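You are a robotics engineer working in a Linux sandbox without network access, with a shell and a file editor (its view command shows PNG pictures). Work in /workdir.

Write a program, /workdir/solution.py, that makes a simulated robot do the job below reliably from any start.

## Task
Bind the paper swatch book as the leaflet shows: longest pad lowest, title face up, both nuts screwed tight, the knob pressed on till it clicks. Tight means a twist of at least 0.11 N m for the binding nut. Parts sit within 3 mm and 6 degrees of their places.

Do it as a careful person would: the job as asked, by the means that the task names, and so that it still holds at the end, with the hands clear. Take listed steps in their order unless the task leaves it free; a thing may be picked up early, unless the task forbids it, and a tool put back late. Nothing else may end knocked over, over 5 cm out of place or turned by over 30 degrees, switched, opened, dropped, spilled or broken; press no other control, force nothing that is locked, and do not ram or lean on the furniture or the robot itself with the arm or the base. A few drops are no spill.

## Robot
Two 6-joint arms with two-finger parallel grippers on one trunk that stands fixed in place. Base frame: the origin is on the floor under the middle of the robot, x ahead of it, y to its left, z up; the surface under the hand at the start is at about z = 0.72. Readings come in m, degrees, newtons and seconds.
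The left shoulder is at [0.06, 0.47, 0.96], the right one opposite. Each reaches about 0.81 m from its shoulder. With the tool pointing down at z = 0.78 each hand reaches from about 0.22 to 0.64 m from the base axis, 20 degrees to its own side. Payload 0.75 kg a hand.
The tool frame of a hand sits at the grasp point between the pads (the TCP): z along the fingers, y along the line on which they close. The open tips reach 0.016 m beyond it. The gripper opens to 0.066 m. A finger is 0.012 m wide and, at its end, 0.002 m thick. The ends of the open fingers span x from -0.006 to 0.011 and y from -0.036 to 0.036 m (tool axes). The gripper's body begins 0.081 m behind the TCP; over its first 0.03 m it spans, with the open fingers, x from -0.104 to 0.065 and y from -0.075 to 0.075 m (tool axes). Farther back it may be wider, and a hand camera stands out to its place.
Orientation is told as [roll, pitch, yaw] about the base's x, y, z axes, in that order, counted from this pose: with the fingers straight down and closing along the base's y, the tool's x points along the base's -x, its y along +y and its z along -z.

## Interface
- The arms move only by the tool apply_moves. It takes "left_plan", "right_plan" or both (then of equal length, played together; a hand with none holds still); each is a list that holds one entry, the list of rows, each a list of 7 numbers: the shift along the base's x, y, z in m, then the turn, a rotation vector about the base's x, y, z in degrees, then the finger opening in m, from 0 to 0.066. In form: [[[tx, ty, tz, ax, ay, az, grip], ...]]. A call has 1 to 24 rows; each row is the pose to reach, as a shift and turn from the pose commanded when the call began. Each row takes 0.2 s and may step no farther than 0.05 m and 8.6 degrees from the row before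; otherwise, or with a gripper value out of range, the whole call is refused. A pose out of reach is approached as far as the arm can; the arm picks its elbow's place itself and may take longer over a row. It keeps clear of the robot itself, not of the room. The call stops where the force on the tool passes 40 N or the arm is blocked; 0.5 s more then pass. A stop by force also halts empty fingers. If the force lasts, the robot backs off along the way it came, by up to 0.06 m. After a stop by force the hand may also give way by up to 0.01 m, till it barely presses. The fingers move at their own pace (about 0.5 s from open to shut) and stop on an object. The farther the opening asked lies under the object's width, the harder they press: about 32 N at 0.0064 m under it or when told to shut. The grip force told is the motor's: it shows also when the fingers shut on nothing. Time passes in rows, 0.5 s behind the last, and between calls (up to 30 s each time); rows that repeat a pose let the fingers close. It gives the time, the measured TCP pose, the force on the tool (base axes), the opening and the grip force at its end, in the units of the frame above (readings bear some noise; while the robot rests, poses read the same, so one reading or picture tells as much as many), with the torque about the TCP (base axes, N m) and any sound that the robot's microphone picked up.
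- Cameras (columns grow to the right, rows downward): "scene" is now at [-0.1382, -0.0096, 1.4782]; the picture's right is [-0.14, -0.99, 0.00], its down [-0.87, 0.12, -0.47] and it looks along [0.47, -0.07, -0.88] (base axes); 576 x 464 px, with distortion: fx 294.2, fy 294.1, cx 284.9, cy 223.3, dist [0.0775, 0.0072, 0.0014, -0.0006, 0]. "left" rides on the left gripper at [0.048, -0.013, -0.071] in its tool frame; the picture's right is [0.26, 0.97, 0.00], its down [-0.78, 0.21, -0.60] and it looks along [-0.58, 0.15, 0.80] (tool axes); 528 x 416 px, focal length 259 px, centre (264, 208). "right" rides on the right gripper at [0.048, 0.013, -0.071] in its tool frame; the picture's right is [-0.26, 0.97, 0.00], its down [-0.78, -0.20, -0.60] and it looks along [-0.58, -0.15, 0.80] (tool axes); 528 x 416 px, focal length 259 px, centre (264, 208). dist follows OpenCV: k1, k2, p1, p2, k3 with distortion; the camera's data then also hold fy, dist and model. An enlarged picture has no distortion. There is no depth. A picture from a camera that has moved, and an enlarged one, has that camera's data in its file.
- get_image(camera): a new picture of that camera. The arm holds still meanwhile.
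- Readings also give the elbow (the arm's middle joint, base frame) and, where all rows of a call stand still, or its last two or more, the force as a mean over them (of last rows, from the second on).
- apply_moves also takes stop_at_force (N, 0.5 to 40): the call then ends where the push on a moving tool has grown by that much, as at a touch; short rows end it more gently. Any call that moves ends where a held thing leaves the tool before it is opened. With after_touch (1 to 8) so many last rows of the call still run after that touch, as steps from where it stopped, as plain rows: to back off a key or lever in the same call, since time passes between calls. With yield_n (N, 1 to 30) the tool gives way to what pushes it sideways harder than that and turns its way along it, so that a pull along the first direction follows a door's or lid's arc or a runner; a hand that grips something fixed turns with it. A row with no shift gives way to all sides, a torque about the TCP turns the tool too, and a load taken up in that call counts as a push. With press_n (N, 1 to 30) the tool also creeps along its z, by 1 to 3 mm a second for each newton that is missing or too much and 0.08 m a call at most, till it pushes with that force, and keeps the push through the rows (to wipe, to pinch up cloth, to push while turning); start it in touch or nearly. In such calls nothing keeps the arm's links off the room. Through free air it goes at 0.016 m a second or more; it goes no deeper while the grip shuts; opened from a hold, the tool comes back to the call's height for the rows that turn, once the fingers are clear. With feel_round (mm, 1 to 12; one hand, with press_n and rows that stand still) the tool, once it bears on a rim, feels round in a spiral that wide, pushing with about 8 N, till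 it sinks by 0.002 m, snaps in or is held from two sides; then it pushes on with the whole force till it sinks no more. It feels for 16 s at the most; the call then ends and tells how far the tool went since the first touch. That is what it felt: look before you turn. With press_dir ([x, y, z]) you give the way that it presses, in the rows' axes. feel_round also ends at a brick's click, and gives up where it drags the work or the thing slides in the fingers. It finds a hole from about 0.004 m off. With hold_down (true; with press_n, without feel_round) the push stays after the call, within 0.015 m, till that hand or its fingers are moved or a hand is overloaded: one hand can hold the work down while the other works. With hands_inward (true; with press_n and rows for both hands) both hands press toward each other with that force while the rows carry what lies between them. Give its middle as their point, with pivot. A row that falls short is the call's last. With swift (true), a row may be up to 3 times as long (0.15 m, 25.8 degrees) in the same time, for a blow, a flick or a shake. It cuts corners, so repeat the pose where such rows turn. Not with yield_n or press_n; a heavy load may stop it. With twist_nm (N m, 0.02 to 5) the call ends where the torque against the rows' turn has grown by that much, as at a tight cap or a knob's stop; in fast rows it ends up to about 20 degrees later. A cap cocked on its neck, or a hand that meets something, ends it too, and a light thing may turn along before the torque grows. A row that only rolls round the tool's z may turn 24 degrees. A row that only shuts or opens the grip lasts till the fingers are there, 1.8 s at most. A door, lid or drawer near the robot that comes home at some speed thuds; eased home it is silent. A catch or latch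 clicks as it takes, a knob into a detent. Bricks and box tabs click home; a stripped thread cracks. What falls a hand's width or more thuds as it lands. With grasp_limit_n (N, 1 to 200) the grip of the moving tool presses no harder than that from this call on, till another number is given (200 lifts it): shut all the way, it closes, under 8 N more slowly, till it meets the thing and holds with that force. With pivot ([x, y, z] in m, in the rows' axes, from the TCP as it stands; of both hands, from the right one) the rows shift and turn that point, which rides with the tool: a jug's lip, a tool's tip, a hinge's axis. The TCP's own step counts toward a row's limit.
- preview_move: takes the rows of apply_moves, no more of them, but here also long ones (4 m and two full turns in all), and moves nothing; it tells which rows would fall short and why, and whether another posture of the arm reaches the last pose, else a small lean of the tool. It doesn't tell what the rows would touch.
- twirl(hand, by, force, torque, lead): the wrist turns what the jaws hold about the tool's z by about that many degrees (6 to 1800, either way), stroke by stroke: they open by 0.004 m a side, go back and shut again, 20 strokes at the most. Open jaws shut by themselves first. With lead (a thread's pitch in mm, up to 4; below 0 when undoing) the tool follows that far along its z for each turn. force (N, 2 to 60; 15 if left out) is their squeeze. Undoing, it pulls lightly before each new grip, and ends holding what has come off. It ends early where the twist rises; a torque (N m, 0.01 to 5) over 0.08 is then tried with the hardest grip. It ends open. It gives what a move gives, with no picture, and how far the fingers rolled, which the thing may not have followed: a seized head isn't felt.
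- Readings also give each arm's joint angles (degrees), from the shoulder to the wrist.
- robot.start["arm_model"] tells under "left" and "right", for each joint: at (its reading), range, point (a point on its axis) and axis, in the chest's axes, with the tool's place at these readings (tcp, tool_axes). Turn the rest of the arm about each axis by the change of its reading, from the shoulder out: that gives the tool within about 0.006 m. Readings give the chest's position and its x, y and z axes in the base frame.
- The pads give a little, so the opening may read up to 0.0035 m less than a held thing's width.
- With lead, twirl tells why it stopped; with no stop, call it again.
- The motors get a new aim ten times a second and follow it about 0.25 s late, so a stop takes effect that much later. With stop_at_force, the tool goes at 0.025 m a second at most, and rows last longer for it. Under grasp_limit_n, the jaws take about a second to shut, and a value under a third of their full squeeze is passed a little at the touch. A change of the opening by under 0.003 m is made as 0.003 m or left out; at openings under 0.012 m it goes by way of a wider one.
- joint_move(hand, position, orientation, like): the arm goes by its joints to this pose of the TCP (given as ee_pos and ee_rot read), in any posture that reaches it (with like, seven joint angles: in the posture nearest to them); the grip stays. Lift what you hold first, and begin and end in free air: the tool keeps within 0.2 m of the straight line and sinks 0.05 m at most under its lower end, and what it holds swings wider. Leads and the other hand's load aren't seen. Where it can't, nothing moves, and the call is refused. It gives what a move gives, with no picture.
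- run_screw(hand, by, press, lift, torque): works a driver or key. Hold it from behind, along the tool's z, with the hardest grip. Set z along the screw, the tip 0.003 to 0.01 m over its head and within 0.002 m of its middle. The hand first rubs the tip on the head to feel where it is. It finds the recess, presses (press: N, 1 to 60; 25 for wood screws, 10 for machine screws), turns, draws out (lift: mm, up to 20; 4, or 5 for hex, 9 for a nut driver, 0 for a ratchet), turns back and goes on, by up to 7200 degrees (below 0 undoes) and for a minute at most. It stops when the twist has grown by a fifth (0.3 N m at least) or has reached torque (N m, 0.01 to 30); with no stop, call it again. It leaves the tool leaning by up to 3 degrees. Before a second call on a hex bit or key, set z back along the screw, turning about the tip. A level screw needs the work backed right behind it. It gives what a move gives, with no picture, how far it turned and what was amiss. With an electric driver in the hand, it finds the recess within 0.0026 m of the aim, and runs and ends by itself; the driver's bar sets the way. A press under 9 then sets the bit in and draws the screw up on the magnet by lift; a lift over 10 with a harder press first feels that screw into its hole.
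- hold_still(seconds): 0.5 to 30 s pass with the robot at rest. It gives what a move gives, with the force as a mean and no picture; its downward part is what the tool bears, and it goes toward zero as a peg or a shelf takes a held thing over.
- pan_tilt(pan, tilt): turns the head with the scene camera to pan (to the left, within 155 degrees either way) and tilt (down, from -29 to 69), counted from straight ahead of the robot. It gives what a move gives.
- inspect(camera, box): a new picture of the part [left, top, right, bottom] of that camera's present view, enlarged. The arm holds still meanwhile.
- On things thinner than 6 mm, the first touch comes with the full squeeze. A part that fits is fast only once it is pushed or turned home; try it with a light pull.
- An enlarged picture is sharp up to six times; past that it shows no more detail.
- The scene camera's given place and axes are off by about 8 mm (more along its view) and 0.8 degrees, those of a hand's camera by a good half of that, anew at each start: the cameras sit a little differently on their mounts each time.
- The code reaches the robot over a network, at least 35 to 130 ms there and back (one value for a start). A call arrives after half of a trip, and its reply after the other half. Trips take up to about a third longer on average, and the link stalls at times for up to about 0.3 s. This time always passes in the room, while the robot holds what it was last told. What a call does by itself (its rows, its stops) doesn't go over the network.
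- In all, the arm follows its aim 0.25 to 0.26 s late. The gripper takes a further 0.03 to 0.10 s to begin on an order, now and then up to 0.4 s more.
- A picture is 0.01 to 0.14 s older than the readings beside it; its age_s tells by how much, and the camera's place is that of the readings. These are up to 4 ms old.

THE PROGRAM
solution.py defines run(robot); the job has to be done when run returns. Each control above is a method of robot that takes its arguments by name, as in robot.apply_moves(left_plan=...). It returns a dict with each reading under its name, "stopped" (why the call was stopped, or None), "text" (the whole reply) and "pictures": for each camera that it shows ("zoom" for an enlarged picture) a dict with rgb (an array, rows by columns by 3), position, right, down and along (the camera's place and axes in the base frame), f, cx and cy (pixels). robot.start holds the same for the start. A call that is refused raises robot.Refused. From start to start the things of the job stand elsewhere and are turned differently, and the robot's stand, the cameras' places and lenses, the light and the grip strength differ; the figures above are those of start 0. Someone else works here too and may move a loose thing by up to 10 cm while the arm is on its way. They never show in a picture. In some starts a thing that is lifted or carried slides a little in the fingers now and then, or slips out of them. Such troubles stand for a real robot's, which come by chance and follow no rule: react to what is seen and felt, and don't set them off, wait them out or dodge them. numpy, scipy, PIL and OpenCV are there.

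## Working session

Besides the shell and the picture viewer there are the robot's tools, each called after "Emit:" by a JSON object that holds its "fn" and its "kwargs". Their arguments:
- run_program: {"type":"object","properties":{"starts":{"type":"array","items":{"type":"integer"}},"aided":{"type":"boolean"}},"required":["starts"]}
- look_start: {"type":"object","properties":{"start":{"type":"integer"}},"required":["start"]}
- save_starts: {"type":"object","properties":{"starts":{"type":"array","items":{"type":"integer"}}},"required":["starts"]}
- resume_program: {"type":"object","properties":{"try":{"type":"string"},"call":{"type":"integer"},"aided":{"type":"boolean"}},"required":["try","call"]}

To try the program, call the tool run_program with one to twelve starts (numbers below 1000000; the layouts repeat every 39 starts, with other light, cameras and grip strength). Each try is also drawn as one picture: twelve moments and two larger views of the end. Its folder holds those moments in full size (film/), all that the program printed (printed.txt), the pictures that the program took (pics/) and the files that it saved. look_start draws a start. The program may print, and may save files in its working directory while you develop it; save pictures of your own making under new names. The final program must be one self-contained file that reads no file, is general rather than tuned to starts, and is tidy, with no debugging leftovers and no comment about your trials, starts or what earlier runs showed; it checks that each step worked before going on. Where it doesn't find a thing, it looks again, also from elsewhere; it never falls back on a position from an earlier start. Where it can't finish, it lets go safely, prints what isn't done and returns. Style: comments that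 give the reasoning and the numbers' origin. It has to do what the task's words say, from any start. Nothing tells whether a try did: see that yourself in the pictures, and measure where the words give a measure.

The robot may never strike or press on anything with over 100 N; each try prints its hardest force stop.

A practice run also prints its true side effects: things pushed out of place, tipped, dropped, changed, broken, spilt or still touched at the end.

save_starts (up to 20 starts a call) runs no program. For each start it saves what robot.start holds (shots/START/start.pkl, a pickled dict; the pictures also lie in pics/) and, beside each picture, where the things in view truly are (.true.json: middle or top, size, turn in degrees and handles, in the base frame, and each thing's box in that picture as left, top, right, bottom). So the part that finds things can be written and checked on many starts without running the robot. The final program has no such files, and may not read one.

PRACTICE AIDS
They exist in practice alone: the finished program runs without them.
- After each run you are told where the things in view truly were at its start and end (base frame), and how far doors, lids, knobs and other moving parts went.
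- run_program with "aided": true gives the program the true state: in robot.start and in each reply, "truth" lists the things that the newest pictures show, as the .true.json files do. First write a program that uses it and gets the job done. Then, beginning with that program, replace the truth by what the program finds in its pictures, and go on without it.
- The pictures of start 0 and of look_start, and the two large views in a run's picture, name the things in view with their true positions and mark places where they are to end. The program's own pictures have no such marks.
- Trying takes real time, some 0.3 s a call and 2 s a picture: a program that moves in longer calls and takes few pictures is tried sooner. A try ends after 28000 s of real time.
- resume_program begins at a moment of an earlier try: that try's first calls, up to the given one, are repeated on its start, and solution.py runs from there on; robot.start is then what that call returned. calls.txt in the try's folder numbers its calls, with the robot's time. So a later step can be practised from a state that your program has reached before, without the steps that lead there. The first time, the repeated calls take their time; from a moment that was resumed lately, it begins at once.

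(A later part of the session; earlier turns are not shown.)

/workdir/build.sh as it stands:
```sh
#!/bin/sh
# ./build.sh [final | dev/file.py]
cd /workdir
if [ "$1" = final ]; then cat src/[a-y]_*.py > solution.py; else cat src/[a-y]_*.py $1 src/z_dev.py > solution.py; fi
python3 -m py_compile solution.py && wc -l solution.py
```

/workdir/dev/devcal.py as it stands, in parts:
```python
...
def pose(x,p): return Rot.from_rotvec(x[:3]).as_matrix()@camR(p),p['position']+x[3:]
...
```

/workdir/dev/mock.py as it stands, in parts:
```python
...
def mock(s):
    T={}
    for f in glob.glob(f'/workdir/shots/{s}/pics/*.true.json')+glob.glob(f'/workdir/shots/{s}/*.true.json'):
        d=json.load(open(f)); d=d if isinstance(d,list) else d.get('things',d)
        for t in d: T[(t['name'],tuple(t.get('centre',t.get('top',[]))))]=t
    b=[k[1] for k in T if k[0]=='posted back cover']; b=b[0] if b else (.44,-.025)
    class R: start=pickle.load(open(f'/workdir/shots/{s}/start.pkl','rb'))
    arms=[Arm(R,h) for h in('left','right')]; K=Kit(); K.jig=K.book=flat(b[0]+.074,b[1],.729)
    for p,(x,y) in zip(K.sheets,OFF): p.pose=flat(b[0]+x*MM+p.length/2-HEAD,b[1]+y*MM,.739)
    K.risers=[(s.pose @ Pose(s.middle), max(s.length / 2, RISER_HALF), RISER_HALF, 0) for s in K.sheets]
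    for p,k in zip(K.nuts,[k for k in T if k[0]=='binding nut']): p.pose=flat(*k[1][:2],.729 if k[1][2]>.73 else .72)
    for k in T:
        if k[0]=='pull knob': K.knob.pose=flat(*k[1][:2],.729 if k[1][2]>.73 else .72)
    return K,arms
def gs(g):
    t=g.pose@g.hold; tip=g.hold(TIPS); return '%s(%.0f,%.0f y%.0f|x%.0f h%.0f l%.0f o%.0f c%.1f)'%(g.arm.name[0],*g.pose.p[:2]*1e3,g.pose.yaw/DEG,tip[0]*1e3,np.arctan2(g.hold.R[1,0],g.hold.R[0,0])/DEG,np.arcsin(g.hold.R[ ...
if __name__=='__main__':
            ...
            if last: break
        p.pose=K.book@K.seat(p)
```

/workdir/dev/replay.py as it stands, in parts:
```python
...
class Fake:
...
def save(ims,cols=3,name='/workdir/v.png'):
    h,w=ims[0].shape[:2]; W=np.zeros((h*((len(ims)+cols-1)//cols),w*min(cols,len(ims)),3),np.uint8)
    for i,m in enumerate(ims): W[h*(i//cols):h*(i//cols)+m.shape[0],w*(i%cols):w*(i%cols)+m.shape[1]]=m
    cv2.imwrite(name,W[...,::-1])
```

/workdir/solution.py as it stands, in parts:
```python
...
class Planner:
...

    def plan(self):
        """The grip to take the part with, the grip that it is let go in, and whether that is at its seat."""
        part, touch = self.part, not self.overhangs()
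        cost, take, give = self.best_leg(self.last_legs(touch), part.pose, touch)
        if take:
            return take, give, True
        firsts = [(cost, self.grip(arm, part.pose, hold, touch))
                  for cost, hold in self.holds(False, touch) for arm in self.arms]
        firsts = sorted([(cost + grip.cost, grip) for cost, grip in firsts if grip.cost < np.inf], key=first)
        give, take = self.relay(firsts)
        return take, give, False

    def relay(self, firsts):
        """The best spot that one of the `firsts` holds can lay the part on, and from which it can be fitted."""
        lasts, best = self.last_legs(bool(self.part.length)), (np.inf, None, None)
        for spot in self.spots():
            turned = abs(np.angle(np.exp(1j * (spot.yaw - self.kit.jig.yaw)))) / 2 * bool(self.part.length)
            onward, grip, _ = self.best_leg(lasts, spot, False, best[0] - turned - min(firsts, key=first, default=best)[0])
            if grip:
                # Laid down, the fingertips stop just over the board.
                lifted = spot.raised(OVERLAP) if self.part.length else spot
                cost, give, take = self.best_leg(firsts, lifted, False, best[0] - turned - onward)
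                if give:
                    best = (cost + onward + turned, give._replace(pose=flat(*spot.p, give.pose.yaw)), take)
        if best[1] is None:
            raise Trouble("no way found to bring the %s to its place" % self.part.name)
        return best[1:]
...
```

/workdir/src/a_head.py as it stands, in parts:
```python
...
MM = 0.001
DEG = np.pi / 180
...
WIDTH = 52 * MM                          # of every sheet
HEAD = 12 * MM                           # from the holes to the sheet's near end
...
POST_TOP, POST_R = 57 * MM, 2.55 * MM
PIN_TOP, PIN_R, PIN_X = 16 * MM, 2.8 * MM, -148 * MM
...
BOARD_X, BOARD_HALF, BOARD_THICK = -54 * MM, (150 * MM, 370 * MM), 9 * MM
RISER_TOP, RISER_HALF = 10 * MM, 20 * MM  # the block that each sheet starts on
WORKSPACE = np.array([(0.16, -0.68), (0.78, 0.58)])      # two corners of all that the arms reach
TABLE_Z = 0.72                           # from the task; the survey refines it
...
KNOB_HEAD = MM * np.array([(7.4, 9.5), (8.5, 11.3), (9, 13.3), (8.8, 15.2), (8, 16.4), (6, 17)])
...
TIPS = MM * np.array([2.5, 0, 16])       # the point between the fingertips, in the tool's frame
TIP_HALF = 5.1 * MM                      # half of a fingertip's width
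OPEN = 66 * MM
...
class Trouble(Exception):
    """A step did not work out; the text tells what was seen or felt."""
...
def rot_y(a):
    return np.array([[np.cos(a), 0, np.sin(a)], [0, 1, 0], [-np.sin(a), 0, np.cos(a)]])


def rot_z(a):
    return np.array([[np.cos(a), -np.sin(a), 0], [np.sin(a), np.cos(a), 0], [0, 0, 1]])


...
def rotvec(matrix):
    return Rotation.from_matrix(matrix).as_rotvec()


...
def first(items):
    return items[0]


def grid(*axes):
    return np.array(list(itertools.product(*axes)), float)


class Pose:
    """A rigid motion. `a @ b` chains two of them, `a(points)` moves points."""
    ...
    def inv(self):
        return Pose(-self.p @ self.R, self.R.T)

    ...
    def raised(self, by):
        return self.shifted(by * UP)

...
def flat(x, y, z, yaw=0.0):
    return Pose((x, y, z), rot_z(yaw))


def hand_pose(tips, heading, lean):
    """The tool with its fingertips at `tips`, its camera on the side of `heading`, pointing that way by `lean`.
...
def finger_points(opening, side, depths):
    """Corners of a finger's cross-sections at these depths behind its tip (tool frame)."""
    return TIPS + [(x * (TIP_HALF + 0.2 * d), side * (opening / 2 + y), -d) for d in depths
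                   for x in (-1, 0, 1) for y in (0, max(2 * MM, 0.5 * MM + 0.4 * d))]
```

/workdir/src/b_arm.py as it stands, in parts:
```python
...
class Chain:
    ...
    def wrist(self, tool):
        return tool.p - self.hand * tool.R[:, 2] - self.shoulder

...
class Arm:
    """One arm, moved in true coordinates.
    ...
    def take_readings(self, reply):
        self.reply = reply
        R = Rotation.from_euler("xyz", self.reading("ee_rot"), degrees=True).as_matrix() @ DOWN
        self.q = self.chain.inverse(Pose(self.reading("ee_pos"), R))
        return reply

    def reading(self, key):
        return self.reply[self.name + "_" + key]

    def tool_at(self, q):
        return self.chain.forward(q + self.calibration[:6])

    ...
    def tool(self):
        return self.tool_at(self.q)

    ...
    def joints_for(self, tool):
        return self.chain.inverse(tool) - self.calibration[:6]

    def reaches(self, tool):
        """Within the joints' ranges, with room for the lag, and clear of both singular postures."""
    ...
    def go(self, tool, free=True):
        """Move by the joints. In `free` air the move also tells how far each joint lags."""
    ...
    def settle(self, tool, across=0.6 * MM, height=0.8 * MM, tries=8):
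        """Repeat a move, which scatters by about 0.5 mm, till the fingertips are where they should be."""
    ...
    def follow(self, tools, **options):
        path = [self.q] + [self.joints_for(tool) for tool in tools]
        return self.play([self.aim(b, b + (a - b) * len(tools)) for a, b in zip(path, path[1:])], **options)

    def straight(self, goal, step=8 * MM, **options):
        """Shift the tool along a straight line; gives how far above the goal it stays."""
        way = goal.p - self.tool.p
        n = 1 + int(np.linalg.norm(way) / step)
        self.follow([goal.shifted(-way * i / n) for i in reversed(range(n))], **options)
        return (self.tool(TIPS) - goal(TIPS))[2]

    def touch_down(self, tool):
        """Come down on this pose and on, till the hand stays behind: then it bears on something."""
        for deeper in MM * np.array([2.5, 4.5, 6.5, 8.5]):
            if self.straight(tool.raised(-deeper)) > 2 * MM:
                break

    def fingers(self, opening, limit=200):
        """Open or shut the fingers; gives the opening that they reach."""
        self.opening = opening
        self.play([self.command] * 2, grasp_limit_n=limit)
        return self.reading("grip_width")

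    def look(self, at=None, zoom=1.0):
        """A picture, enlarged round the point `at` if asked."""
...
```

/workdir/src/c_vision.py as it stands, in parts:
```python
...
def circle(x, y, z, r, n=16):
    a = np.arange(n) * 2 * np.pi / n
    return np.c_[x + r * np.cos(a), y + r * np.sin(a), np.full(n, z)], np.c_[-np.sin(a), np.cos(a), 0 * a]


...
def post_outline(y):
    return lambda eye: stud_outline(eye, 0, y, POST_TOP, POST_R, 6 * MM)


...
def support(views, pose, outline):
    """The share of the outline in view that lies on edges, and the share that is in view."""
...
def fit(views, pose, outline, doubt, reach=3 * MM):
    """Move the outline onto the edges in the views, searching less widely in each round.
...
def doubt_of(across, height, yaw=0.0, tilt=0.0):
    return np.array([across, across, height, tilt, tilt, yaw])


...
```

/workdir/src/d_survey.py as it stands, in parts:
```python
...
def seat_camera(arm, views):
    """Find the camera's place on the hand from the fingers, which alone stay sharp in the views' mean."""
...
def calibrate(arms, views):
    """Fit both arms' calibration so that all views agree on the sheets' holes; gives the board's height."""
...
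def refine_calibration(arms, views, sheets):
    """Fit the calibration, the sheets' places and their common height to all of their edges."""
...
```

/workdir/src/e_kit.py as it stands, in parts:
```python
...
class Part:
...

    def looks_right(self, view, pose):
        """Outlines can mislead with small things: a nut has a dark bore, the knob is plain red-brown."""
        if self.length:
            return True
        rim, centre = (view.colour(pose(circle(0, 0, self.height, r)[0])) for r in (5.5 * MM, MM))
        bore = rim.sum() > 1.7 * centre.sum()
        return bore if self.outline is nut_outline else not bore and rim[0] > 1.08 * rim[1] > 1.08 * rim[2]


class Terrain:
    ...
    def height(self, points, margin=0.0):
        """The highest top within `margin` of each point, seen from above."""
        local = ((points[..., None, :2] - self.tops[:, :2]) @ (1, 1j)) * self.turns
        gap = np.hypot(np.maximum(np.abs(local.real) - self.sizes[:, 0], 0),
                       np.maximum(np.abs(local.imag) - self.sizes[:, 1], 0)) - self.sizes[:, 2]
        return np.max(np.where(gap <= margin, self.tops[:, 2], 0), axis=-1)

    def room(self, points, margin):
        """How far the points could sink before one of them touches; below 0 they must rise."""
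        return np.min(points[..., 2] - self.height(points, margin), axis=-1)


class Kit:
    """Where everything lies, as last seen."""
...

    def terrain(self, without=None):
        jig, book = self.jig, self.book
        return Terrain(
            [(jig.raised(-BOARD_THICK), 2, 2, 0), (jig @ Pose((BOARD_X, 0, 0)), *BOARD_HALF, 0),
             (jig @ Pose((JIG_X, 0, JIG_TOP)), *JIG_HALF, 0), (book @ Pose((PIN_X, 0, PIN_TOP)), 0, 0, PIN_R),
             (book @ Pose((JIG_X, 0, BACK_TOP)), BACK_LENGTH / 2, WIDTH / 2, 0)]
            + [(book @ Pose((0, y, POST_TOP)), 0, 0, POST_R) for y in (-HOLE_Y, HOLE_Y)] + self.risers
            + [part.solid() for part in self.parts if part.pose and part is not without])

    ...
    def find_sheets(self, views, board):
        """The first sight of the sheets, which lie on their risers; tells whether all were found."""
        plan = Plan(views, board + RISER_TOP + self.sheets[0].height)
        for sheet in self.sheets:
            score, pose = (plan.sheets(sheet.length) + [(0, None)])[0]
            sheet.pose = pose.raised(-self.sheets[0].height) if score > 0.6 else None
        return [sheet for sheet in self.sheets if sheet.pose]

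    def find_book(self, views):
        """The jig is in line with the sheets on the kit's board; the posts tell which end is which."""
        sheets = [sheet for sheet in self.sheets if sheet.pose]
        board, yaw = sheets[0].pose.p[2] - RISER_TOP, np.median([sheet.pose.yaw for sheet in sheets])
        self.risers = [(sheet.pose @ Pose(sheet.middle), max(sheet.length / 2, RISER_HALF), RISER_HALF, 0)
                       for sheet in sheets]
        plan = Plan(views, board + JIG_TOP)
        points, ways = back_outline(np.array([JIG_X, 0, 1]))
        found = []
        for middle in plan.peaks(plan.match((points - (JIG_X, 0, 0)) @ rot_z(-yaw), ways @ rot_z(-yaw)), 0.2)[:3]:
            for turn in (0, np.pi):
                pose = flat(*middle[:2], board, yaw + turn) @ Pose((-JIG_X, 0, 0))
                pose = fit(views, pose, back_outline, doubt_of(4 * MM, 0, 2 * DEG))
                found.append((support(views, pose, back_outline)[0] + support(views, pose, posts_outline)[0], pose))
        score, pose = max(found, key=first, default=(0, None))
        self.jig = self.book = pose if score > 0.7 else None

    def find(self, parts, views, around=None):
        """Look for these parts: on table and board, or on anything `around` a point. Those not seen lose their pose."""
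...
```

Emit:
{"fn": "run_program", "kwargs": {"starts": [0], "aided": true}}

```text
start 0: the program ran to its end; ended at 12 s after 7 calls; force stops 0; side effects: none; picture: runs/019_start0/film.png
truly, at the start (base frame, m): swatch pad middle [0.341, 0.097, 0.741], turned -90.0 degrees; swatch pad middle [0.337, -0.259, 0.741], turned -90.0 degrees; swatch pad middle [0.333, -0.435, 0.741], turned -90.0 degrees; swatch pad middle [0.329, 0.185, 0.741], turned -90.0 degrees; swatch pad middle [0.325, 0.009, 0.741], turned -90.0 degrees; swatch pad middle [0.321, -0.347, 0.741], turned -90.0 degrees; swatch pad middle [0.503, 0.185, 0.741], turned -90.0 degrees; swatch pad middle [0.507, 0.009, 0.741], turned -90.0 degrees; swatch pad middle [0.511, -0.347, 0.741], turned -90.0 degrees; front cover middle [0.516, -0.259, 0.74], turned -90.0 degrees; spine strip middle [0.52, 0.097, 0.74], turned -90.0 degrees; binding nut middle [0.431, -0.296, 0.735], turned -164.0 degrees; binding nut middle [0.579, -0.422, 0.726], turned 31.0 degrees; pull knob middle [0.478, -0.491, 0.737], turned -32.0 degrees; posted back cover middle [0.39, -0.125, 0.758], turned -90.0 degrees; swatch kit board middle [0.41, -0.125, 0.729], turned -90.0 degrees
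truly, at the end (base frame, m): swatch pad middle [0.341, 0.097, 0.741], turned -90.0 degrees; swatch pad middle [0.337, -0.259, 0.741], turned -90.0 degrees; swatch pad middle [0.333, -0.435, 0.741], turned -90.0 degrees; swatch pad middle [0.329, 0.185, 0.741], turned -90.0 degrees; swatch pad middle [0.325, 0.009, 0.741], turned -90.0 degrees; swatch pad middle [0.321, -0.347, 0.741], turned -90.0 degrees; swatch pad middle [0.503, 0.185, 0.741], turned -90.0 degrees; swatch pad middle [0.507, 0.009, 0.741], turned -90.0 degrees; swatch pad middle [0.511, -0.347, 0.741], turned -90.0 degrees; front cover middle [0.516, -0.259, 0.74], turned -90.0 degrees; spine strip middle [0.52, 0.097, 0.74], turned -90.0 degrees; binding nut middle [0.431, -0.296, 0.735], turned -164.0 degrees; pull knob middle [0.478, -0.491, 0.737], turned -32.0 degrees; posted back cover middle [0.39, -0.125, 0.758], turned -90.0 degrees; swatch kit board middle [0.41, -0.125, 0.729], turned -90.0 degrees; embossing roller carrier plate middle [0.66, 0.665, 0.865], slid to 0.0 (shut 0.0, open 0.25)
truly, parts that move: embossing roller carrier plate slides from 0 (shut) to 250 (open) mm: 0 at the start, 0 to 0 on the way, 0 at the end
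[ 52.46127751  23.86008673 110.19910506 132.34719993  54.35832676
  79.5790785 ]
[0.3019 0.0396 0.9965] [[ 0.73489669  0.67807367  0.01195633]
 [ 0.00513063 -0.02318839  0.99971795]
 [ 0.67815967 -0.73462806 -0.02052002]]
[ 52.46127751  23.86008673 110.19910506 132.34719993  54.35832676
 169.5790785 ]
[0.301  0.0399 0.9967] [[ 0.67517866 -0.73751538  0.01431244]
 [-0.02357776 -0.00218405  0.99971962]
 [-0.73727734 -0.67532681 -0.01886359]]
[ 52.46127751  23.86008673 110.19910506 132.34719993  54.35832676
 -10.4209215 ]
[0.3005 0.0403 0.9992] [[-0.67920848  0.73388353  0.00952954]
 [ 0.0177857   0.00347769  0.99983577]
 [ 0.73372986  0.67926642 -0.01541471]]
```

```bash
cd /workdir && cat > dev/t7.py <<'E'
exec(open('/workdir/dev/replay.py').read())
F=Fake('019'); r=Arm(F,'right'); ims=[]
for e in F.L:
    if 'right_ee_pos' in e['reply']: r.take_readings(e['reply'])
    if e['fn']=='inspect':
        p=e['reply']['pictures']['zoom']; im=cv2.resize(np.uint8(255*(p['rgb']/255)**.5),None,fx=1.3,fy=1.3); C=Pose(p['position'],np.array([p['right'],p['down'],p['along']]).T)
        P=grid(np.arange(-100,81,20),[0],np.arange(-184,17,20))*MM if not ims else grid([0],np.arange(-80,81,20),np.arange(-184,17,20))*MM
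        for q in P:
            d=C.inv()(r.tool(q)); u=(d[:2]/d[2]*p['f']+[p['cx'],p['cy']])*1.3; cv2.circle(im,tuple(np.int32(u)),2,(255,0,0) if abs(q[0])+abs(q[1])<1e-6 else (255,255,0) if q[0]>0 else (0,255,255),-1)
        ims.append(im)
save(ims,3)
E
python3 dev/t7.py
```

```text
(no output)
```

View /workdir/v.png

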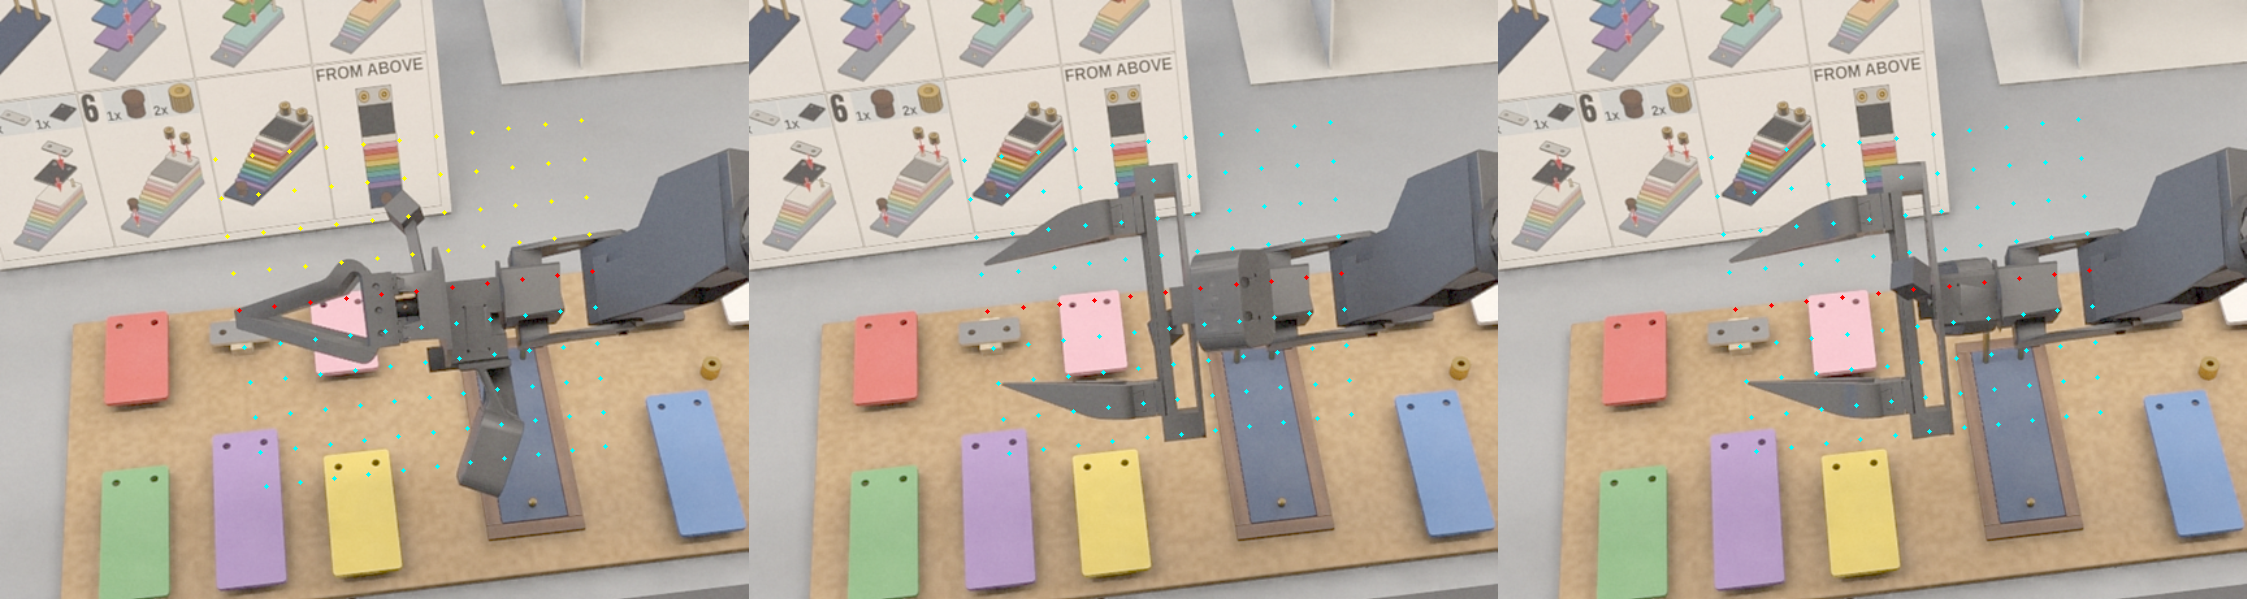

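```bash
cd /workdir && cat > src/f_plan.py <<'E'


# ------------------------------------------------------------------------------------ planning

# The underside of the gripper's body in the tool's frame, from side views: rail, camera and rear block.
BODY = MM * np.vstack([grid((-22, 0, 22), np.linspace(-75, 75, 9), [-70]), grid((42, 62), (-20, 0, 20), [-64]),
                       grid((-45, -65, -85, -104), (-22, 0, 22), [-85]), grid([-118], (-22, 0, 22), [-104])])
HOVER = 30 * MM                          # over a grip: clear of the highest loose part
OVERLAP = 2.5 * MM                       # of the fingertips beyond a sheet's underside, where there is room
LEANS = DEG * np.array([0, 10, 15, 20, 25, 30, 35, 40, -10])

# `pose` is the part's, turned to suit if it is round; `hold` is the tool in the part's frame.
Grip = namedtuple("Grip", "cost arm pose hold opening")


def finger_cloud(opening):
    return np.vstack([finger_points(opening, side, MM * np.array([0, 4, 8, 13, 20, 30, 45, 60])) for side in (-1, 1)])


def hold_of(x, heading, lean, lowest, middle):
    """The tool with its lowest corner at height `lowest`, and the fingers' middle over x at height `middle`."""
    z = lowest + TIP_HALF * abs(np.sin(lean))
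    return hand_pose((x + np.cos(heading) * (middle - z) * np.tan(lean), 0, z), heading, lean)


def lowest_of(tool):
    return tool(finger_points(0, 1, [0]))[:, 2].min()


class Planner:
    """Chooses how a part is held, and where it is laid down on the way if one grip won't do."""

    def __init__(self, kit, arms, part):
        self.kit, self.arms, self.part, self.terrain = kit, arms, part, kit.terrain(without=part)
        self.turns = [0] if part.length else np.arange(-180, 180, 15) * DEG
        # Wide open leaves most room for error; less has to do beside a neighbour.
        self.openings = (OPEN, WIDTH + 8 * MM) if part.length else (part.width + 14 * MM, part.width + 7 * MM)
        self.clouds = {opening: finger_cloud(opening) for opening in (*self.openings, part.width)}
        # The leaflet stands behind the kit, so the gripper's body goes little farther than the parts.
        self.farthest = max(kit.jig((0.18, 0, 0))[0], part.pose.p[0] + 25 * MM)

    def holds(self, final):
        """Holds with their costs. Threading wants a hold by the holes, ferrying one at the middle."""
        part = self.part
        if not part.length:
            # The knob's head is pinched close to the fingertips: higher up they squeeze it out.
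            lowest, middle = (6.5 * MM, KNOB_HEAD[2, 1]) if part is self.kit.knob else (3.5 * MM, 9 * MM)
            return [((lean / DEG - 10) ** 2 / 600, hold_of(0, 0, lean, lowest, middle)) for lean in LEANS]
        best = max(-5 * MM, part.middle[0]) if final else part.middle[0]
        places = [x for x in best + MM * np.array([0, -15] if final else [0, 22, -22, 44, -44])
                  if abs(x - part.middle[0]) < part.length / 2 - 10 * MM]
        # A sheet that lies flat leaves the fingertips only its thickness to hold on to.
        return [((lean / DEG - 17) ** 2 / 400 + abs(x - best) / (15 * MM if final else 60 * MM)
                 + (final and heading > 0) + (lowest == 0), hold_of(x, heading, lean, lowest, part.height / 2))
                for x in places for heading in (0, np.pi) for lean in LEANS for lowest in (-OVERLAP, 0)]

    def strain(self, arm, tool, opening):
        """The cost of having the tool here; infinite if it has no room."""
        fingers, body = tool(self.clouds[opening]), tool(BODY)
        if (min(self.terrain.room(points, 3.5 * MM) for points in (fingers, tool(self.clouds[self.part.width]))) < -0.6 * MM
                or self.terrain.room(body, 14 * MM) < 10 * MM or body[:, 0].max() > self.farthest):
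            return np.inf
        tight = self.terrain.room(fingers, 8 * MM) < -0.6 * MM
        stretch = max(0, np.linalg.norm(arm.chain.wrist(tool)) - 0.54) / 0.04
        return stretch ** 2 + tight + 0.5 * (opening != self.openings[0]) + (arm.joints_for(tool)[4] < 20 * DEG)

    def grip(self, arm, pose, hold):
        """The best way for this arm to hold the part like this at this pose."""
        best = Grip(np.inf, arm, pose, hold, OPEN)
        for turned in (pose @ Pose(R=rot_z(turn)) for turn in self.turns):
            tool = turned @ hold
            if arm.reaches(tool) and arm.reaches(tool.raised(HOVER)):
                best = min(best, *(Grip(self.strain(arm, tool, opening), arm, turned, hold, opening)
                                   for opening in self.openings), key=first)
        return best

    def legs(self, pose, final):
        """The grips that work at this pose, each with its whole cost, cheapest first."""
        legs = [(cost, self.grip(arm, pose, hold)) for cost, hold in self.holds(final) for arm in self.arms]
        return sorted([(cost + grip.cost, grip) for cost, grip in legs if grip.cost < np.inf], key=first)

    def best_leg(self, legs, pose, bound=np.inf):
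        """Of these the cheapest that also works at `pose`: its cost, the grip there and its own."""
        best = (bound, None, None)
        for cost, own in legs:
            if cost >= best[0]:
                break
            grip = self.grip(own.arm, pose, own.hold)
            best = min(best, (cost + grip.cost, grip, own), key=first)
        return best

    def spots(self):
        """Poses in which the part lies safely on the board, a riser or the book; the more central ones first."""
        part, fixed, found = self.part, self.kit.terrain(loose=False), []
        step = 10 * MM if part.length else 24 * MM
        middles = self.kit.jig((BOARD_X, 0, 0) + grid(*(np.arange(-half, half, step) for half in BOARD_HALF), [0]))
        middles[:, 2] = fixed.height(middles)
        bearing = fixed.height(middles[:, None] + circle(0, 0, 0, 14 * MM, 8)[0]).min(1) > middles[:, 2] - MM
        highest = self.kit.jig.p[2] + (POST_TOP if part.length else MM)
        middles = middles[bearing & (middles[:, 2] > self.kit.jig.p[2] - MM) & (middles[:, 2] < highest)]
        for yaw in self.kit.jig.yaw + np.arange(-135, 181, 45) * DEG if part.length else [0]:
            free = self.terrain.room(middles[:, None] + (part.underside - part.middle) @ rot_z(-yaw), 9 * MM) > -MM
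            found += [flat(*middle, yaw) @ Pose(-part.middle) for middle in middles[free]]
        return sorted(found, key=lambda spot: abs(spot(part.middle)[1]))

    def plan(self, direct=True):
        """The grip to take the part with, the grip that it is let go in, and whether that is at its seat."""
        part, seat = self.part, self.kit.book @ self.kit.seat(self.part)
        lasts = self.legs(seat.raised(OVERLAP + MM), True)
        best = (*self.best_leg(lasts, part.pose), True)
        # A second grip is one more chance to go wrong, so only an awkward direct way is worth it.
        if best[0] > 5:
            best = min(best, (*self.relay(self.legs(part.pose, False), lasts, best[0] - 3), False), key=lambda way: not way[1] or way[3] * 0.5)
        if not best[1]:
            raise Trouble("no way found to bring the %s to its place" % part.name)
        return best[1:]

    def relay(self, firsts, lasts, bound):
        """The best spot that one of the `firsts` can lay the part on, and one of the `lasts` take it from."""
        best = (bound, None, None)
        for spot in self.spots() if firsts else []:
            turned = abs(np.angle(np.exp(1j * (spot.yaw - self.kit.jig.yaw)))) / 3 * bool(self.part.length)
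            onward, again, _ = self.best_leg(lasts, spot, best[0] - turned - firsts[0][0])
            if again:
                # It is let go from just above, so that the fingertips stay off the ground.
                cost, give, take = self.best_leg(firsts, spot.raised(OVERLAP), best[0] - turned - onward)
                if give:
                    best = (cost + onward + turned, take, give._replace(pose=give.pose.raised(-OVERLAP)))
        return best
E
python3 - <<'E'
s=open('/workdir/src/f_plan.py').read()
a=s.index('    def plan(self'); b=s.index('    def relay(')
s=s[:a]+'''    def plan(self):
        """The grip to take the part with, the grip that it is let go in, and whether that is at its seat."""
        part, seat = self.part, self.kit.book @ self.kit.seat(self.part)
        lasts = self.legs(seat.raised(OVERLAP + MM), True)
        cost, take, give = self.best_leg(lasts, part.pose)
        # A second grip is one more chance to go wrong: only a very awkward direct way is worse.
        if cost > 5:
            _, ferry, spot = self.relay(self.legs(part.pose, False), lasts, cost - 3)
            if ferry:
                return ferry, spot, False
        if not take:
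            raise Trouble("no way found to bring the %s to its place" % part.name)
        return take, give, True

'''+s[b:]
open('/workdir/src/f_plan.py','w').write(s)
s=open('/workdir/src/e_kit.py').read()
s=s.replace('''    def terrain(self, without=None):
''','''    def terrain(self, without=None, loose=True):
''').replace("if part.pose and part is not without])","if part.pose and part is not without and (loose or part.fitted)])")
s=s.replace('''        self.risers = [(sheet.pose @ Pose(sheet.middle), max(sheet.length / 2, RISER_HALF), RISER_HALF, 0)
                       for sheet in sheets]''','''        self.risers = [sheet.riser() for sheet in sheets]''')
s=s.replace('''    def looks_right(''','''    def riser(self):
        """The block that a sheet starts on; the short strip's lies crosswise."""
        half = self.half - RISER_INSET
        return self.pose @ Pose(self.middle), max(half), min(half), 0

    def looks_right(''')
open('/workdir/src/e_kit.py','w').write(s)
s=open('/workdir/src/a_head.py').read()
s=s.replace("RISER_TOP, RISER_HALF = 10 * MM, 20 * MM  # the block that each sheet starts on","RISER_TOP, RISER_INSET = 10 * MM, 5 * MM  # the block that each sheet starts on")
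open('/workdir/src/a_head.py','w').write(s)
s=open('/workdir/dev/mock.py').read()
s=s.replace("K.risers=[(s.pose @ Pose(s.middle), max(s.length / 2, RISER_HALF), RISER_HALF, 0) for s in K.sheets]","K.risers=[s.riser() for s in K.sheets]").replace("p.pose=K.book@K.seat(p)","p.pose=K.book@K.seat(p); p.fitted=True")
s=s.replace("'%s(%.0f,%.0f y%.0f|x%.0f h%.0f l%.0f o%.0f c%.1f)'%(g.arm.name[0],*g.pose.p[:2]*1e3","'%s(%.0f,%.0f,%.0f y%.0f|x%.0f h%.0f l%.0f o%.0f c%.1f)'%(g.arm.name[0],*g.pose.p*1e3")
open('/workdir/dev/mock.py','w').write(s)
E
python3 dev/mock.py 1 20 11 13
```

```text
1 [ 0.46 -0.07  0.73]
   142 mm l(400,147,739 y0|x-60 h180 l20 o66 c0.0) -> l(370,-6,737 y90|x-60 h180 l20 o66 c0.1) 2.1
   142 mm r(370,-6,737 y90|x-4 h0 l15 o66 c0.0) -> r(464,-75,740 y0|x-4 h0 l15 o66 c0.0) 0.0
   118 mm l(376,235,739 y0|x-48 h180 l20 o66 c0.0) -> l(370,-18,749 y90|x-48 h180 l20 o66 c0.1) 2.3
   118 mm r(370,-18,749 y90|x-4 h0 l15 o66 c0.0) -> r(464,-75,752 y0|x-4 h0 l15 o66 c0.0) 0.0
   94 mm  l(538,235,739 y0|x-34 h0 l15 o66 c0.0) -> l(375,80,739 y45|x-34 h0 l15 o66 c0.0) 2.0
   94 mm  r(375,80,739 y45|x-4 h0 l25 o66 c0.0) -> r(464,-75,764 y0|x-4 h0 l25 o66 c0.0) 0.1
   86 mm  l(538,59,739 y0|x-30 h0 l20 o66 c0.1) -> l(372,77,739 y45|x-30 h0 l20 o66 c0.0) 1.8
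   86 mm  r(372,77,739 y45|x-4 h0 l20 o66 c0.1) -> r(464,-75,768 y0|x-4 h0 l20 o66 c0.0) 0.1
   spine  l(520,147,739 y0|x1 h0 l15 o66 c0.0) -> l(290,55,739 y45|x1 h0 l15 o66 c0.0) 2.5
   spine  r(290,55,739 y45|x1 h0 l25 o66 c0.0) -> r(464,-75,780 y0|x1 h0 l25 o66 c0.0) 0.0
   first  l(580,118,720 y-15|x2 h0 l30 o30 c0.0) -> l(464,-60,782 y-60|x2 h0 l30 o30 c0.2) 0.2
   second r(497,-80,729 y0|x0 h0 l0 o30 c2.2) -> r(464,-90,782 y60|x0 h0 l0 o30 c0.1) 0.2
   knob r(579,-269,720 y-15|x1 h0 l10 o32 c0.0) -> r(316,-75,740 y-180|x1 h0 l10 o32 c0.0) 0.3
20 [ 0.51 -0.03  0.73]
   first  r(450,-79,729 y60|x2 h0 l25 o30 c0.0) -> r(514,-10,782 y60|x2 h0 l25 o30 c0.2) 0.1
   second l(553,39,729 y-45|x2 h0 l35 o30 c0.0) -> l(514,-40,782 y-60|x2 h0 l35 o30 c0.3) 0.1
   knob r(521,-76,729 y60|x2 h0 l20 o32 c0.0) -> r(366,-25,740 y-30|x2 h0 l20 o32 c0.0) 0.3
11 [ 0.46 -0.17  0.73]
   118 mm l(376,135,739 y0|x-46 h0 l15 o66 c0.0) -> l(337,45,739 y0|x-46 h0 l15 o66 c0.0) 2.3
   118 mm r(337,45,739 y0|x-5 h0 l20 o66 c0.1) -> r(464,-175,752 y0|x-5 h0 l20 o66 c0.0) 0.1
   94 mm  l(538,135,739 y0|x-34 h0 l20 o66 c0.0) -> l(395,-35,739 y0|x-34 h0 l20 o66 c0.1) 1.3
   94 mm  r(395,-35,739 y0|x-4 h0 l15 o66 c0.0) -> r(464,-175,764 y0|x-4 h0 l15 o66 c0.0) 0.1
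   spine  l(520,47,739 y0|x1 h0 l25 o66 c0.3) -> l(290,-35,739 y-45|x1 h0 l25 o66 c0.0) 2.5
   spine  r(290,-35,739 y-45|x1 h0 l25 o66 c0.0) -> r(464,-175,780 y0|x1 h0 l25 o66 c0.0) 0.0
   first  r(483,26,729 y45|x2 h0 l30 o30 c0.0) -> r(464,-160,782 y-60|x2 h0 l30 o30 c0.0) 0.2
   second r(584,-72,720 y15|x2 h0 l25 o30 c0.8) -> r(464,-190,782 y-75|x2 h0 l25 o30 c0.0) 0.2
   knob r(483,-525,729 y-180|x1 h0 l10 o32 c0.0) -> r(316,-175,740 y-180|x1 h0 l10 o32 c0.0) 0.2
13 [ 0.51 -0.07  0.73]
   142 mm l(450,147,739 y0|x-38 h180 l25 o66 c0.1) -> l(410,-6,737 y90|x-38 h180 l25 o66 c0.0) 2.5
   142 mm r(410,-6,737 y90|x-4 h0 l20 o66 c0.0) -> r(514,-75,740 y0|x-4 h0 l20 o66 c0.0) 0.0
   118 mm l(426,235,739 y0|x-48 h180 l25 o66 c0.0) -> l(387,-32,749 y135|x-48 h180 l25 o66 c0.1) 2.6
   118 mm r(387,-32,749 y135|x-4 h0 l20 o66 c0.0) -> r(514,-75,752 y0|x-4 h0 l20 o66 c0.0) 0.0
   94 mm  l(588,235,739 y0|x-34 h0 l15 o66 c0.0) -> l(340,100,739 y90|x-34 h0 l15 o66 c0.0) 2.3
   94 mm  r(340,100,739 y90|x-4 h0 l25 o66 c0.1) -> r(514,-75,764 y0|x-4 h0 l25 o66 c0.0) 0.0
   86 mm  l(588,59,739 y0|x-52 h0 l25 o66 c0.3) -> l(422,87,739 y45|x-52 h0 l25 o66 c0.1) 2.4
   86 mm  r(422,87,739 y45|x-4 h0 l30 o66 c0.1) -> r(514,-75,768 y0|x-4 h0 l30 o66 c0.0) 0.0
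   spine  l(570,147,739 y0|x1 h0 l20 o66 c0.0) -> l(340,55,739 y45|x1 h0 l20 o66 c0.0) 1.7
   spine  r(340,55,739 y45|x1 h0 l25 o66 c0.0) -> r(514,-75,780 y0|x1 h0 l25 o66 c0.0) 0.0
   first  r(462,-334,729 y-180|x1 h0 l20 o30 c0.0) -> r(514,-60,782 y30|x1 h0 l20 o30 c0.0) 0.1
   second r(659,-206,720 y30|x2 h0 l30 o30 c0.1) -> r(514,-90,782 y60|x2 h0 l30 o30 c0.0) 0.1
   knob r(443,-467,720 y-120|x1 h0 l10 o32 c0.0) -> r(366,-75,740 y-180|x1 h0 l10 o32 c0.0) 0.2
```

```bash
cd /workdir && cat > src/g_job.py <<'E'


# ------------------------------------------------------------------------------------- the job

# Fingertips' x, y, z, heading outward and lean for each hand's survey, on the left. The views overlap
# and differ in height, roll and lean, so that each joint's offset shows in them.
SURVEY = [(0.34, 0.32, 0.90, 180, 0), (0.36, 0.28, 0.88, 80, 0), (0.37, 0.08, 0.91, -5, 18), (0.42, 0.20, 0.82, 0, 10),
          (0.48, 0.10, 0.90, -12, 30), (0.58, 0.22, 0.89, -8, 32), (0.47, 0.26, 0.92, 0, 28), (0.52, 0.40, 0.90, 8, 28),
          (0.43, 0.50, 0.90, 20, 22), (0.37, 0.36, 0.91, 12, 15)]
PARK = (0.34, 0.42, 0.90, 25, 10)


def on_own_side(arm, x, y, z, heading, lean):
    return hand_pose((x, y * arm.side, z), heading * arm.side * DEG, lean * DEG)


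class Job:
    def __init__(self, robot):
        self.robot, self.kit = robot, Kit()
        self.arms = [Arm(robot, name) for name in ("left", "right")]
        self.active = None

    # ---- moving about

    def use(self, arm):
        """One hand works at a time; the other waits out of its way and out of its pictures."""
        if self.active not in (None, arm):
            self.travel(self.active, on_own_side(self.active, *PARK))
        self.active = arm

    def travel(self, arm, goal):
        """Rise, move over by the joints' shortest way, and sink: as low as is safe, in case the load falls."""
        terrain = self.kit.terrain(without=arm.part)
        points = np.vstack([finger_cloud(arm.reading("grip_width")), BODY] + ([arm.held(arm.part.underside)] if arm.part else []))
        start, end = arm.q, arm.joints_for(goal)
        n = 1 + int(max(np.linalg.norm(goal.p - arm.tool.p) / (25 * MM), np.abs(end - start).max() / (6 * DEG)))
        tools = [arm.tool_at(start + (end - start) * i / n) for i in range(n + 1)]
        heights = maximum_filter([max(tool.p[2] - terrain.room(tool(points), 14 * MM) + 14 * MM, z)
                                  for tool, z in zip(tools, np.linspace(arm.tool.p[2], goal.p[2], n + 1))], 5)
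        path = [tool.raised(z - tool.p[2]) for tool, z in zip(tools, heights)]
        # The arm trails its rows and would cut the corners, so it pauses at both.
        self.check(arm, arm.follow([path[0]] * 2 + path + [path[-1], goal]))

    @staticmethod
    def check(arm, reply):
        if arm.part and arm.reading("grip_width") < arm.part.width - 5 * MM:
            raise Trouble("the %s is no longer between the fingers" % arm.part.name)
        if reply["stopped"]:
            raise Trouble("the %s arm was stopped: %s" % (arm.name, reply["stopped"]))

    # ---- looking

    def survey(self):
        views = []
        for arm in self.arms:
            arm.go(on_own_side(arm, *PARK))
        for arm in self.arms:
            for pose in SURVEY:
                arm.go(on_own_side(arm, *pose))
                views.append(arm.look())
            arm.go(on_own_side(arm, *PARK))
            seat_camera(arm, views[-len(SURVEY):])
        sheets = self.kit.find_sheets(views, calibrate(self.arms, views))
        refine_calibration(self.arms, views, sheets)
        self.kit.find_book(views)
        if not self.kit.book:
            raise Trouble("the back cover was not found")
        self.kit.find(self.kit.nuts + [self.kit.knob], views)

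    def look_around(self, point):
        """A view of this point by whichever hand can take one, or None."""
        for lean, turn, back, arm in itertools.product((25, 10, 38), (25, -25, 60, -60), (0.04, 0.1), self.arms):
            heading = np.arctan2(*(point - arm.chain.shoulder)[1::-1]) + turn * DEG
            tool = hand_pose((*point[:2], TABLE_Z + 0.13) - rot_z(heading) @ (back, 0, 0), heading, lean * DEG)
            if arm.reaches(tool) and tool(BODY)[:, 0].max() < self.kit.jig((0.2, 0, 0))[0]:
                self.use(arm)
                self.travel(arm, tool)
                return arm.look()

    def search(self, part, around):
        """Find a part anew: near where it was, from more and more sides, then all over the table."""
        views = []
        for offset in [] if around is None else [(0, 0), (0.03, 0.08), (0.03, -0.08), (-0.08, 0), (0.08, 0)]:
            views += filter(None, [self.look_around(around + (*offset, 0))])
            self.kit.find([part], views, around)
            if part.pose:
                return
        for y in np.linspace(-0.54, 0.42, 9):
            views = list(filter(None, (self.look_around(np.array([x, y, 0])) for x in (0.3, 0.42, 0.54, 0.64))))
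            self.kit.find([part], views)
            if part.pose:
                return
        raise Trouble("the %s was not found" % part.name)

    def confirm(self, arm, part, reach):
        """Measure a lying part from close by; it may have been moved."""
        view = arm.look()
        pose = fit([view], part.pose, part.outline, doubt_of(reach, 0.7 * MM, 3 * DEG * bool(part.length)), reach)
        share, in_view = support([view], pose, part.outline)
        note("confirm", part, pose, share, in_view)
        if share < 0.55:
            raise Trouble("the %s is not where it was seen" % part.name)
        part.pose = pose

    def measure_held(self, arm, views):
        """Where the part sits in the fingers. They fix it sideways, but it may slide and swing between them."""
        part, found = arm.part, []
        doubt = np.array([3 * MM, 0.7 * MM, 1.5 * MM, DEG, 4 * DEG, DEG if part.length else 0])
        for swing, slide in itertools.product((0, -8, 8, -18, 18), (0, -5, 5)):
            pose = arm.tool @ arm.held @ Pose((slide * MM, 0, 0), rot_y(swing * DEG))
            pose = fit(views, pose, part.outline, doubt)
            found.append((support(views, pose, part.outline)[0], pose))
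            if found[-1][0] > 0.75:
                break
        share, pose = max(found, key=first)
        note("held", part, pose, share, (arm.tool @ arm.held).inv() @ pose)
        if share < 0.5:
            raise Trouble("the %s is not seen in the fingers" % part.name)
        arm.held = arm.tool.inv() @ pose

    def measure_book(self, view, part):
        """Locate the posts or the pin that this part goes on: the back cover shifts in its jig."""
        seat = self.kit.seat(part)
        outline = pin_outline if part is self.kit.knob else posts_outline if part is not self.kit.nuts[1] else post_outline(seat.p[1])
        both = outline is posts_outline
        book = fit([view], self.kit.book, outline, doubt_of(3 * MM, MM if both else 0.3 * MM, 0.5 * DEG * both))
        share, in_view = support([view], book, outline)
        note("book", part, book, share, in_view)
        if share < 0.45 or in_view < 0.5:
            raise Trouble("the place for the %s is not seen" % part.name)
        self.kit.book = book

    # ---- taking and setting down

    def take(self, part, grip):
        arm, part.pose = grip.arm, grip.pose
        self.use(arm)
        arm.fingers(grip.opening)
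        self.travel(arm, (part.pose @ grip.hold).raised(HOVER))
        self.confirm(arm, part, 5 * MM)
        tool = part.pose @ grip.hold
        arm.settle(tool.raised(part.height + 7 * MM - lowest_of(grip.hold)), MM, 1.5 * MM)
        if abs(lowest_of(grip.hold)) < 0.1 * MM:
            arm.touch_down(tool)
        else:
            arm.straight(tool)
            arm.settle(tool, 1.2 * MM, MM, 3)
        self.confirm(arm, part, 3 * MM)
        # Gently first, so that the part is centred and not squeezed out.
        arm.fingers(0, 8)
        width = arm.fingers(0)
        note("grip", part, width, (arm.tool @ grip.hold.inv()).inv() @ part.pose)
        if abs(width - part.width + MM) > 2 * MM:
            raise Trouble("the fingers closed to %.1f mm on the %s" % (width / MM, part.name))
        off = (grip.hold @ arm.tool.inv() @ part.pose).p
        arm.part, arm.held = part, grip.hold.inv() @ Pose((off[0], 0, off[2]))

    def let_go(self, arm, opening):
        """Open the fingers and draw them straight up."""
        arm.part.pose, arm.part = arm.tool @ arm.held, None
        arm.fingers(opening)
        arm.straight(arm.tool.raised(HOVER))

    def lay_down(self, arm, grip):
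        part = arm.part
        self.travel(arm, grip.pose.raised(20 * MM) @ arm.held.inv())
        self.measure_held(arm, [arm.look()])
        tool = grip.pose @ arm.held.inv()
        arm.settle(tool.raised(8 * MM), MM, 1.5 * MM)
        ground = self.kit.terrain(without=part).room(tool(finger_cloud(part.width)), 3 * MM)
        arm.straight(tool.raised(max(0.5 * MM - ground, 0 if part.length else -MM)))
        self.let_go(arm, grip.opening)
        part.pose = grip.pose

    # ---- fitting

    def thread(self, arm, grip):
        """Bring the held part's holes over their posts or pin, and slide it down."""
        part, kit = arm.part, self.kit
        top = PIN_TOP if part is kit.knob else POST_TOP
        turned = Pose(kit.seat(part).p, kit.book.R.T @ grip.pose.R if not part.length else np.eye(3))
        rise = top - turned.p[2]

        def tool_for(height, back=0.0):
            return kit.book @ turned @ Pose((-back, 0, height)) @ arm.held.inv()

        for attempt in range(4):
            # Just short of the posts, one picture shows both: the camera's errors drop out.
            back = (HEAD if part.length else part.radius) + 12 * MM
            if attempt:
                arm.straight(tool_for(rise + 5 * MM))
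                arm.straight(tool_for(rise + 5 * MM, back))
            else:
                self.travel(arm, tool_for(rise + 5 * MM, back))
            self.check(arm, arm.reply)
            close = arm.look((kit.book @ turned)((-back / 2, 0, rise)), 2.2 if part.length else 3)
            self.measure_held(arm, [close, arm.look()] if part.length > 30 * MM else [close])
            self.measure_book(close, part)
            arm.straight(tool_for(rise + 4 * MM))
            arm.settle(tool_for(rise + 1.5 * MM), 0.4 * MM, 0.7 * MM)
            note("hover", part, arm, tool_for(rise + 1.5 * MM))
            short = arm.straight(tool_for(rise - 6 * MM), 3 * MM)
            note("entered", part, arm, tool_for(rise - 6 * MM), short)
            self.check(arm, arm.reply)
            if short < (3 * MM if part.length else 4.5 * MM):
                break
        else:
            arm.straight(tool_for(rise + 5 * MM))
            raise Trouble("the %s does not go on" % part.name)
        if part.length:
            # The fingertips stay just over the sheet below.
            tool = tool_for(0)
            short = arm.straight(tool.raised(max((kit.book @ turned).p[2] - lowest_of(tool), 0) + 0.5 * MM), 6 * MM)
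            note("down", part, arm, tool, short)
        self.let_go(arm, grip.opening if not part.length else WIDTH + 9 * MM)

    def check_seated(self, arm, part):
        view, seat = arm.look(), self.kit.book @ self.kit.seat(part)
        pose = fit([view], seat, part.outline, doubt_of(2 * MM, 2 * MM, 2 * DEG * bool(part.length), DEG))
        share, in_view = support([view], pose, part.outline)
        note("seated", part, pose, share, seat.inv() @ pose)
        if share < 0.5:
            raise Trouble("the %s is not seen in its place" % part.name)
        part.pose, part.fitted = seat, True

    def mount(self, part):
        """Bring one part to its seat, starting over from what is seen whenever a step fails."""
        around = None
        for _ in range(10):
            try:
                if not part.pose:
                    self.search(part, around)
                take, give, last = Planner(self.kit, self.arms, part).plan()
                note("plan", part, take, give)
                self.take(part, take)
                if not last:
                    self.lay_down(take.arm, give)
                    continue
                self.thread(take.arm, give)
                self.check_seated(take.arm, part)
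                return
            except Trouble as trouble:
                print("%s; trying again" % trouble)
                raise

    def run(self):
        self.survey()
        for part in self.kit.parts:
            self.mount(part)


def run(robot):
    Job(robot).run()
E
cat > src/z_dev.py <<'E'


import pickle, traceback, os, time, copy
np.set_printoptions(precision=1, suppress=True, linewidth=220)
class Logger:
    def __init__(s, robot, start=None):
        s.r = robot; s.start = start or robot.start; s.Refused = robot.Refused; s.log = [dict(fn='start', reply=s.start)]; s.truth = {}; s.base = 0; s.notes = []
    def __getattr__(s, fn):
        def call(**k):
            try: r = getattr(s.r, fn)(**k)
            except s.Refused as e:
                s.log.append(dict(fn=fn, k=k, reply={}, refused=str(e))); raise
            s.log.append(dict(fn=fn, k=k, reply=r))
            if r.get('stopped'): print(s.n, 'STOPPED', r['stopped'])
            for line in r['text'].split('\n'):
                if 'sound' in line.lower() or 'click' in line or 'thud' in line: print(s.n, 'SOUND', line[:150])
            return r
        return call
    @property
    def n(s): return s.base + len(s.log) - 1
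    def save(s):
        for e in s.log:
            r = e['reply'] = dict(e['reply'])
            r['pictures'] = {n: dict(p, rgb=cv2.imencode('.jpg', p['rgb'][..., ::-1], [1, 97])[1]) for n, p in r.get('pictures', {}).items() if n != 'scene'}
        s.log[0]['jpg'] = True; s.log[0]['notes'] = s.notes; s.log[0]['base'] = s.base
        pickle.dump(s.log, open('log.pkl', 'wb'))
def fmt(x):
    if isinstance(x, Pose): return '[%.1f %.1f %.1f|%.1f %.1f %.1f]' % (*x.p / MM, *(rotvec(x.R) / DEG))
    if isinstance(x, Part): return x.name[:6]
    if isinstance(x, Grip):
        return '%s(%.0f,%.0f,%.0f y%.0f|x%.0f h%.0f l%.0f lo%.1f o%.0f c%.1f)' % (x.arm.name[0], *x.pose.p * 1e3, x.pose.yaw / DEG, x.hold(TIPS)[0] * 1e3, x.hold.yaw / DEG, np.arcsin(x.hold.R[2, 0]) / DEG, lowest_of(x.hold) / MM, x.opening * 1e3, x.cost)
    if isinstance(x, (float, np.floating)): return '%.2f' % x if abs(x) > .07 else '%.1fmm' % (x / MM)
    return str(x)
def note(*a):
    a = list(a)
    for i, x in enumerate(a):
        if isinstance(x, Arm):
            a[i] = 'F%s T%s' % (np.array(x.reading('ft_force')), x.reading('ft_torque')); a[i + 1] = 'miss%s' % ((x.tool(TIPS) - a[i + 1](TIPS)) / MM)
    print(LOG.n, *map(fmt, a))
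    if 'JOB' in globals(): LOG.notes.append((LOG.n, a[0], state(JOB)))
def pk(p): return None if p is None else (p.p, p.R)
def up(p): return None if p is None else Pose(*p)
def state(j):
    k = j.kit
    return copy.deepcopy(dict(arms=[dict(calibration=a.calibration, seat=pk(a.seat), lag=a.lag, command=a.command, opening=a.opening, held=pk(a.held), part=k.parts.index(a.part) if a.part else None) for a in j.arms],
        parts=[(pk(p.pose), p.fitted) for p in k.parts], jig=pk(k.jig), book=pk(k.book), risers=[(pk(r[0]), *r[1:]) for r in k.risers], active=j.arms.index(j.active) if j.active else None))
def restore(j, s):
    k = j.kit
    for a, d in zip(j.arms, s['arms']):
        a.calibration, a.seat, a.lag, a.command, a.opening, a.held = d['calibration'], up(d['seat']), d['lag'], d['command'], d['opening'], up(d['held'])
        a.part = None if d['part'] is None else k.parts[d['part']]
    for p, (pose, f) in zip(k.parts, s['parts']): p.pose, p.fitted = up(pose), f
    k.jig, k.book, k.risers = up(s['jig']), up(s['book']), [(up(r[0]), *r[1:]) for r in s['risers']]
    j.active = None if s['active'] is None else j.arms[s['active']]
_init = Job.__init__
def _i2(s, robot):
    global JOB
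    _init(s, robot); JOB = s
Job.__init__ = _i2
_run = run
def run(robot):
    global LOG
    t0 = time.process_time()
    if 'RESUME' in globals():
        L = pickle.load(open('/workdir/runs/%s/log.pkl' % RESUME[0], 'rb')); st = L[0]['reply']
        for p in st['pictures'].values(): p['rgb'] = cv2.imdecode(p['rgb'], 1)[..., ::-1]
        LOG = Logger(robot, st); LOG.base = RESUME[1]; j = Job(LOG); restore(j, [s for n, _, s in L[0]['notes'] if n == RESUME[1]][-1])
        rep = [e['reply'] for e in L[:RESUME[1] - L[0]['base'] + 1] if 'left_ee_pos' in e['reply']][-1]
        for a in j.arms: a.take_readings(rep)
        body = lambda: resumed(j)
    else:
        LOG = Logger(robot); body = lambda: _run(LOG)
    try: body()
    except Exception: print(traceback.format_exc()[-900:])
    finally: LOG.save(); print('cpu', round(time.process_time() - t0))
E
./build.sh
```

```text
1292 solution.py
```

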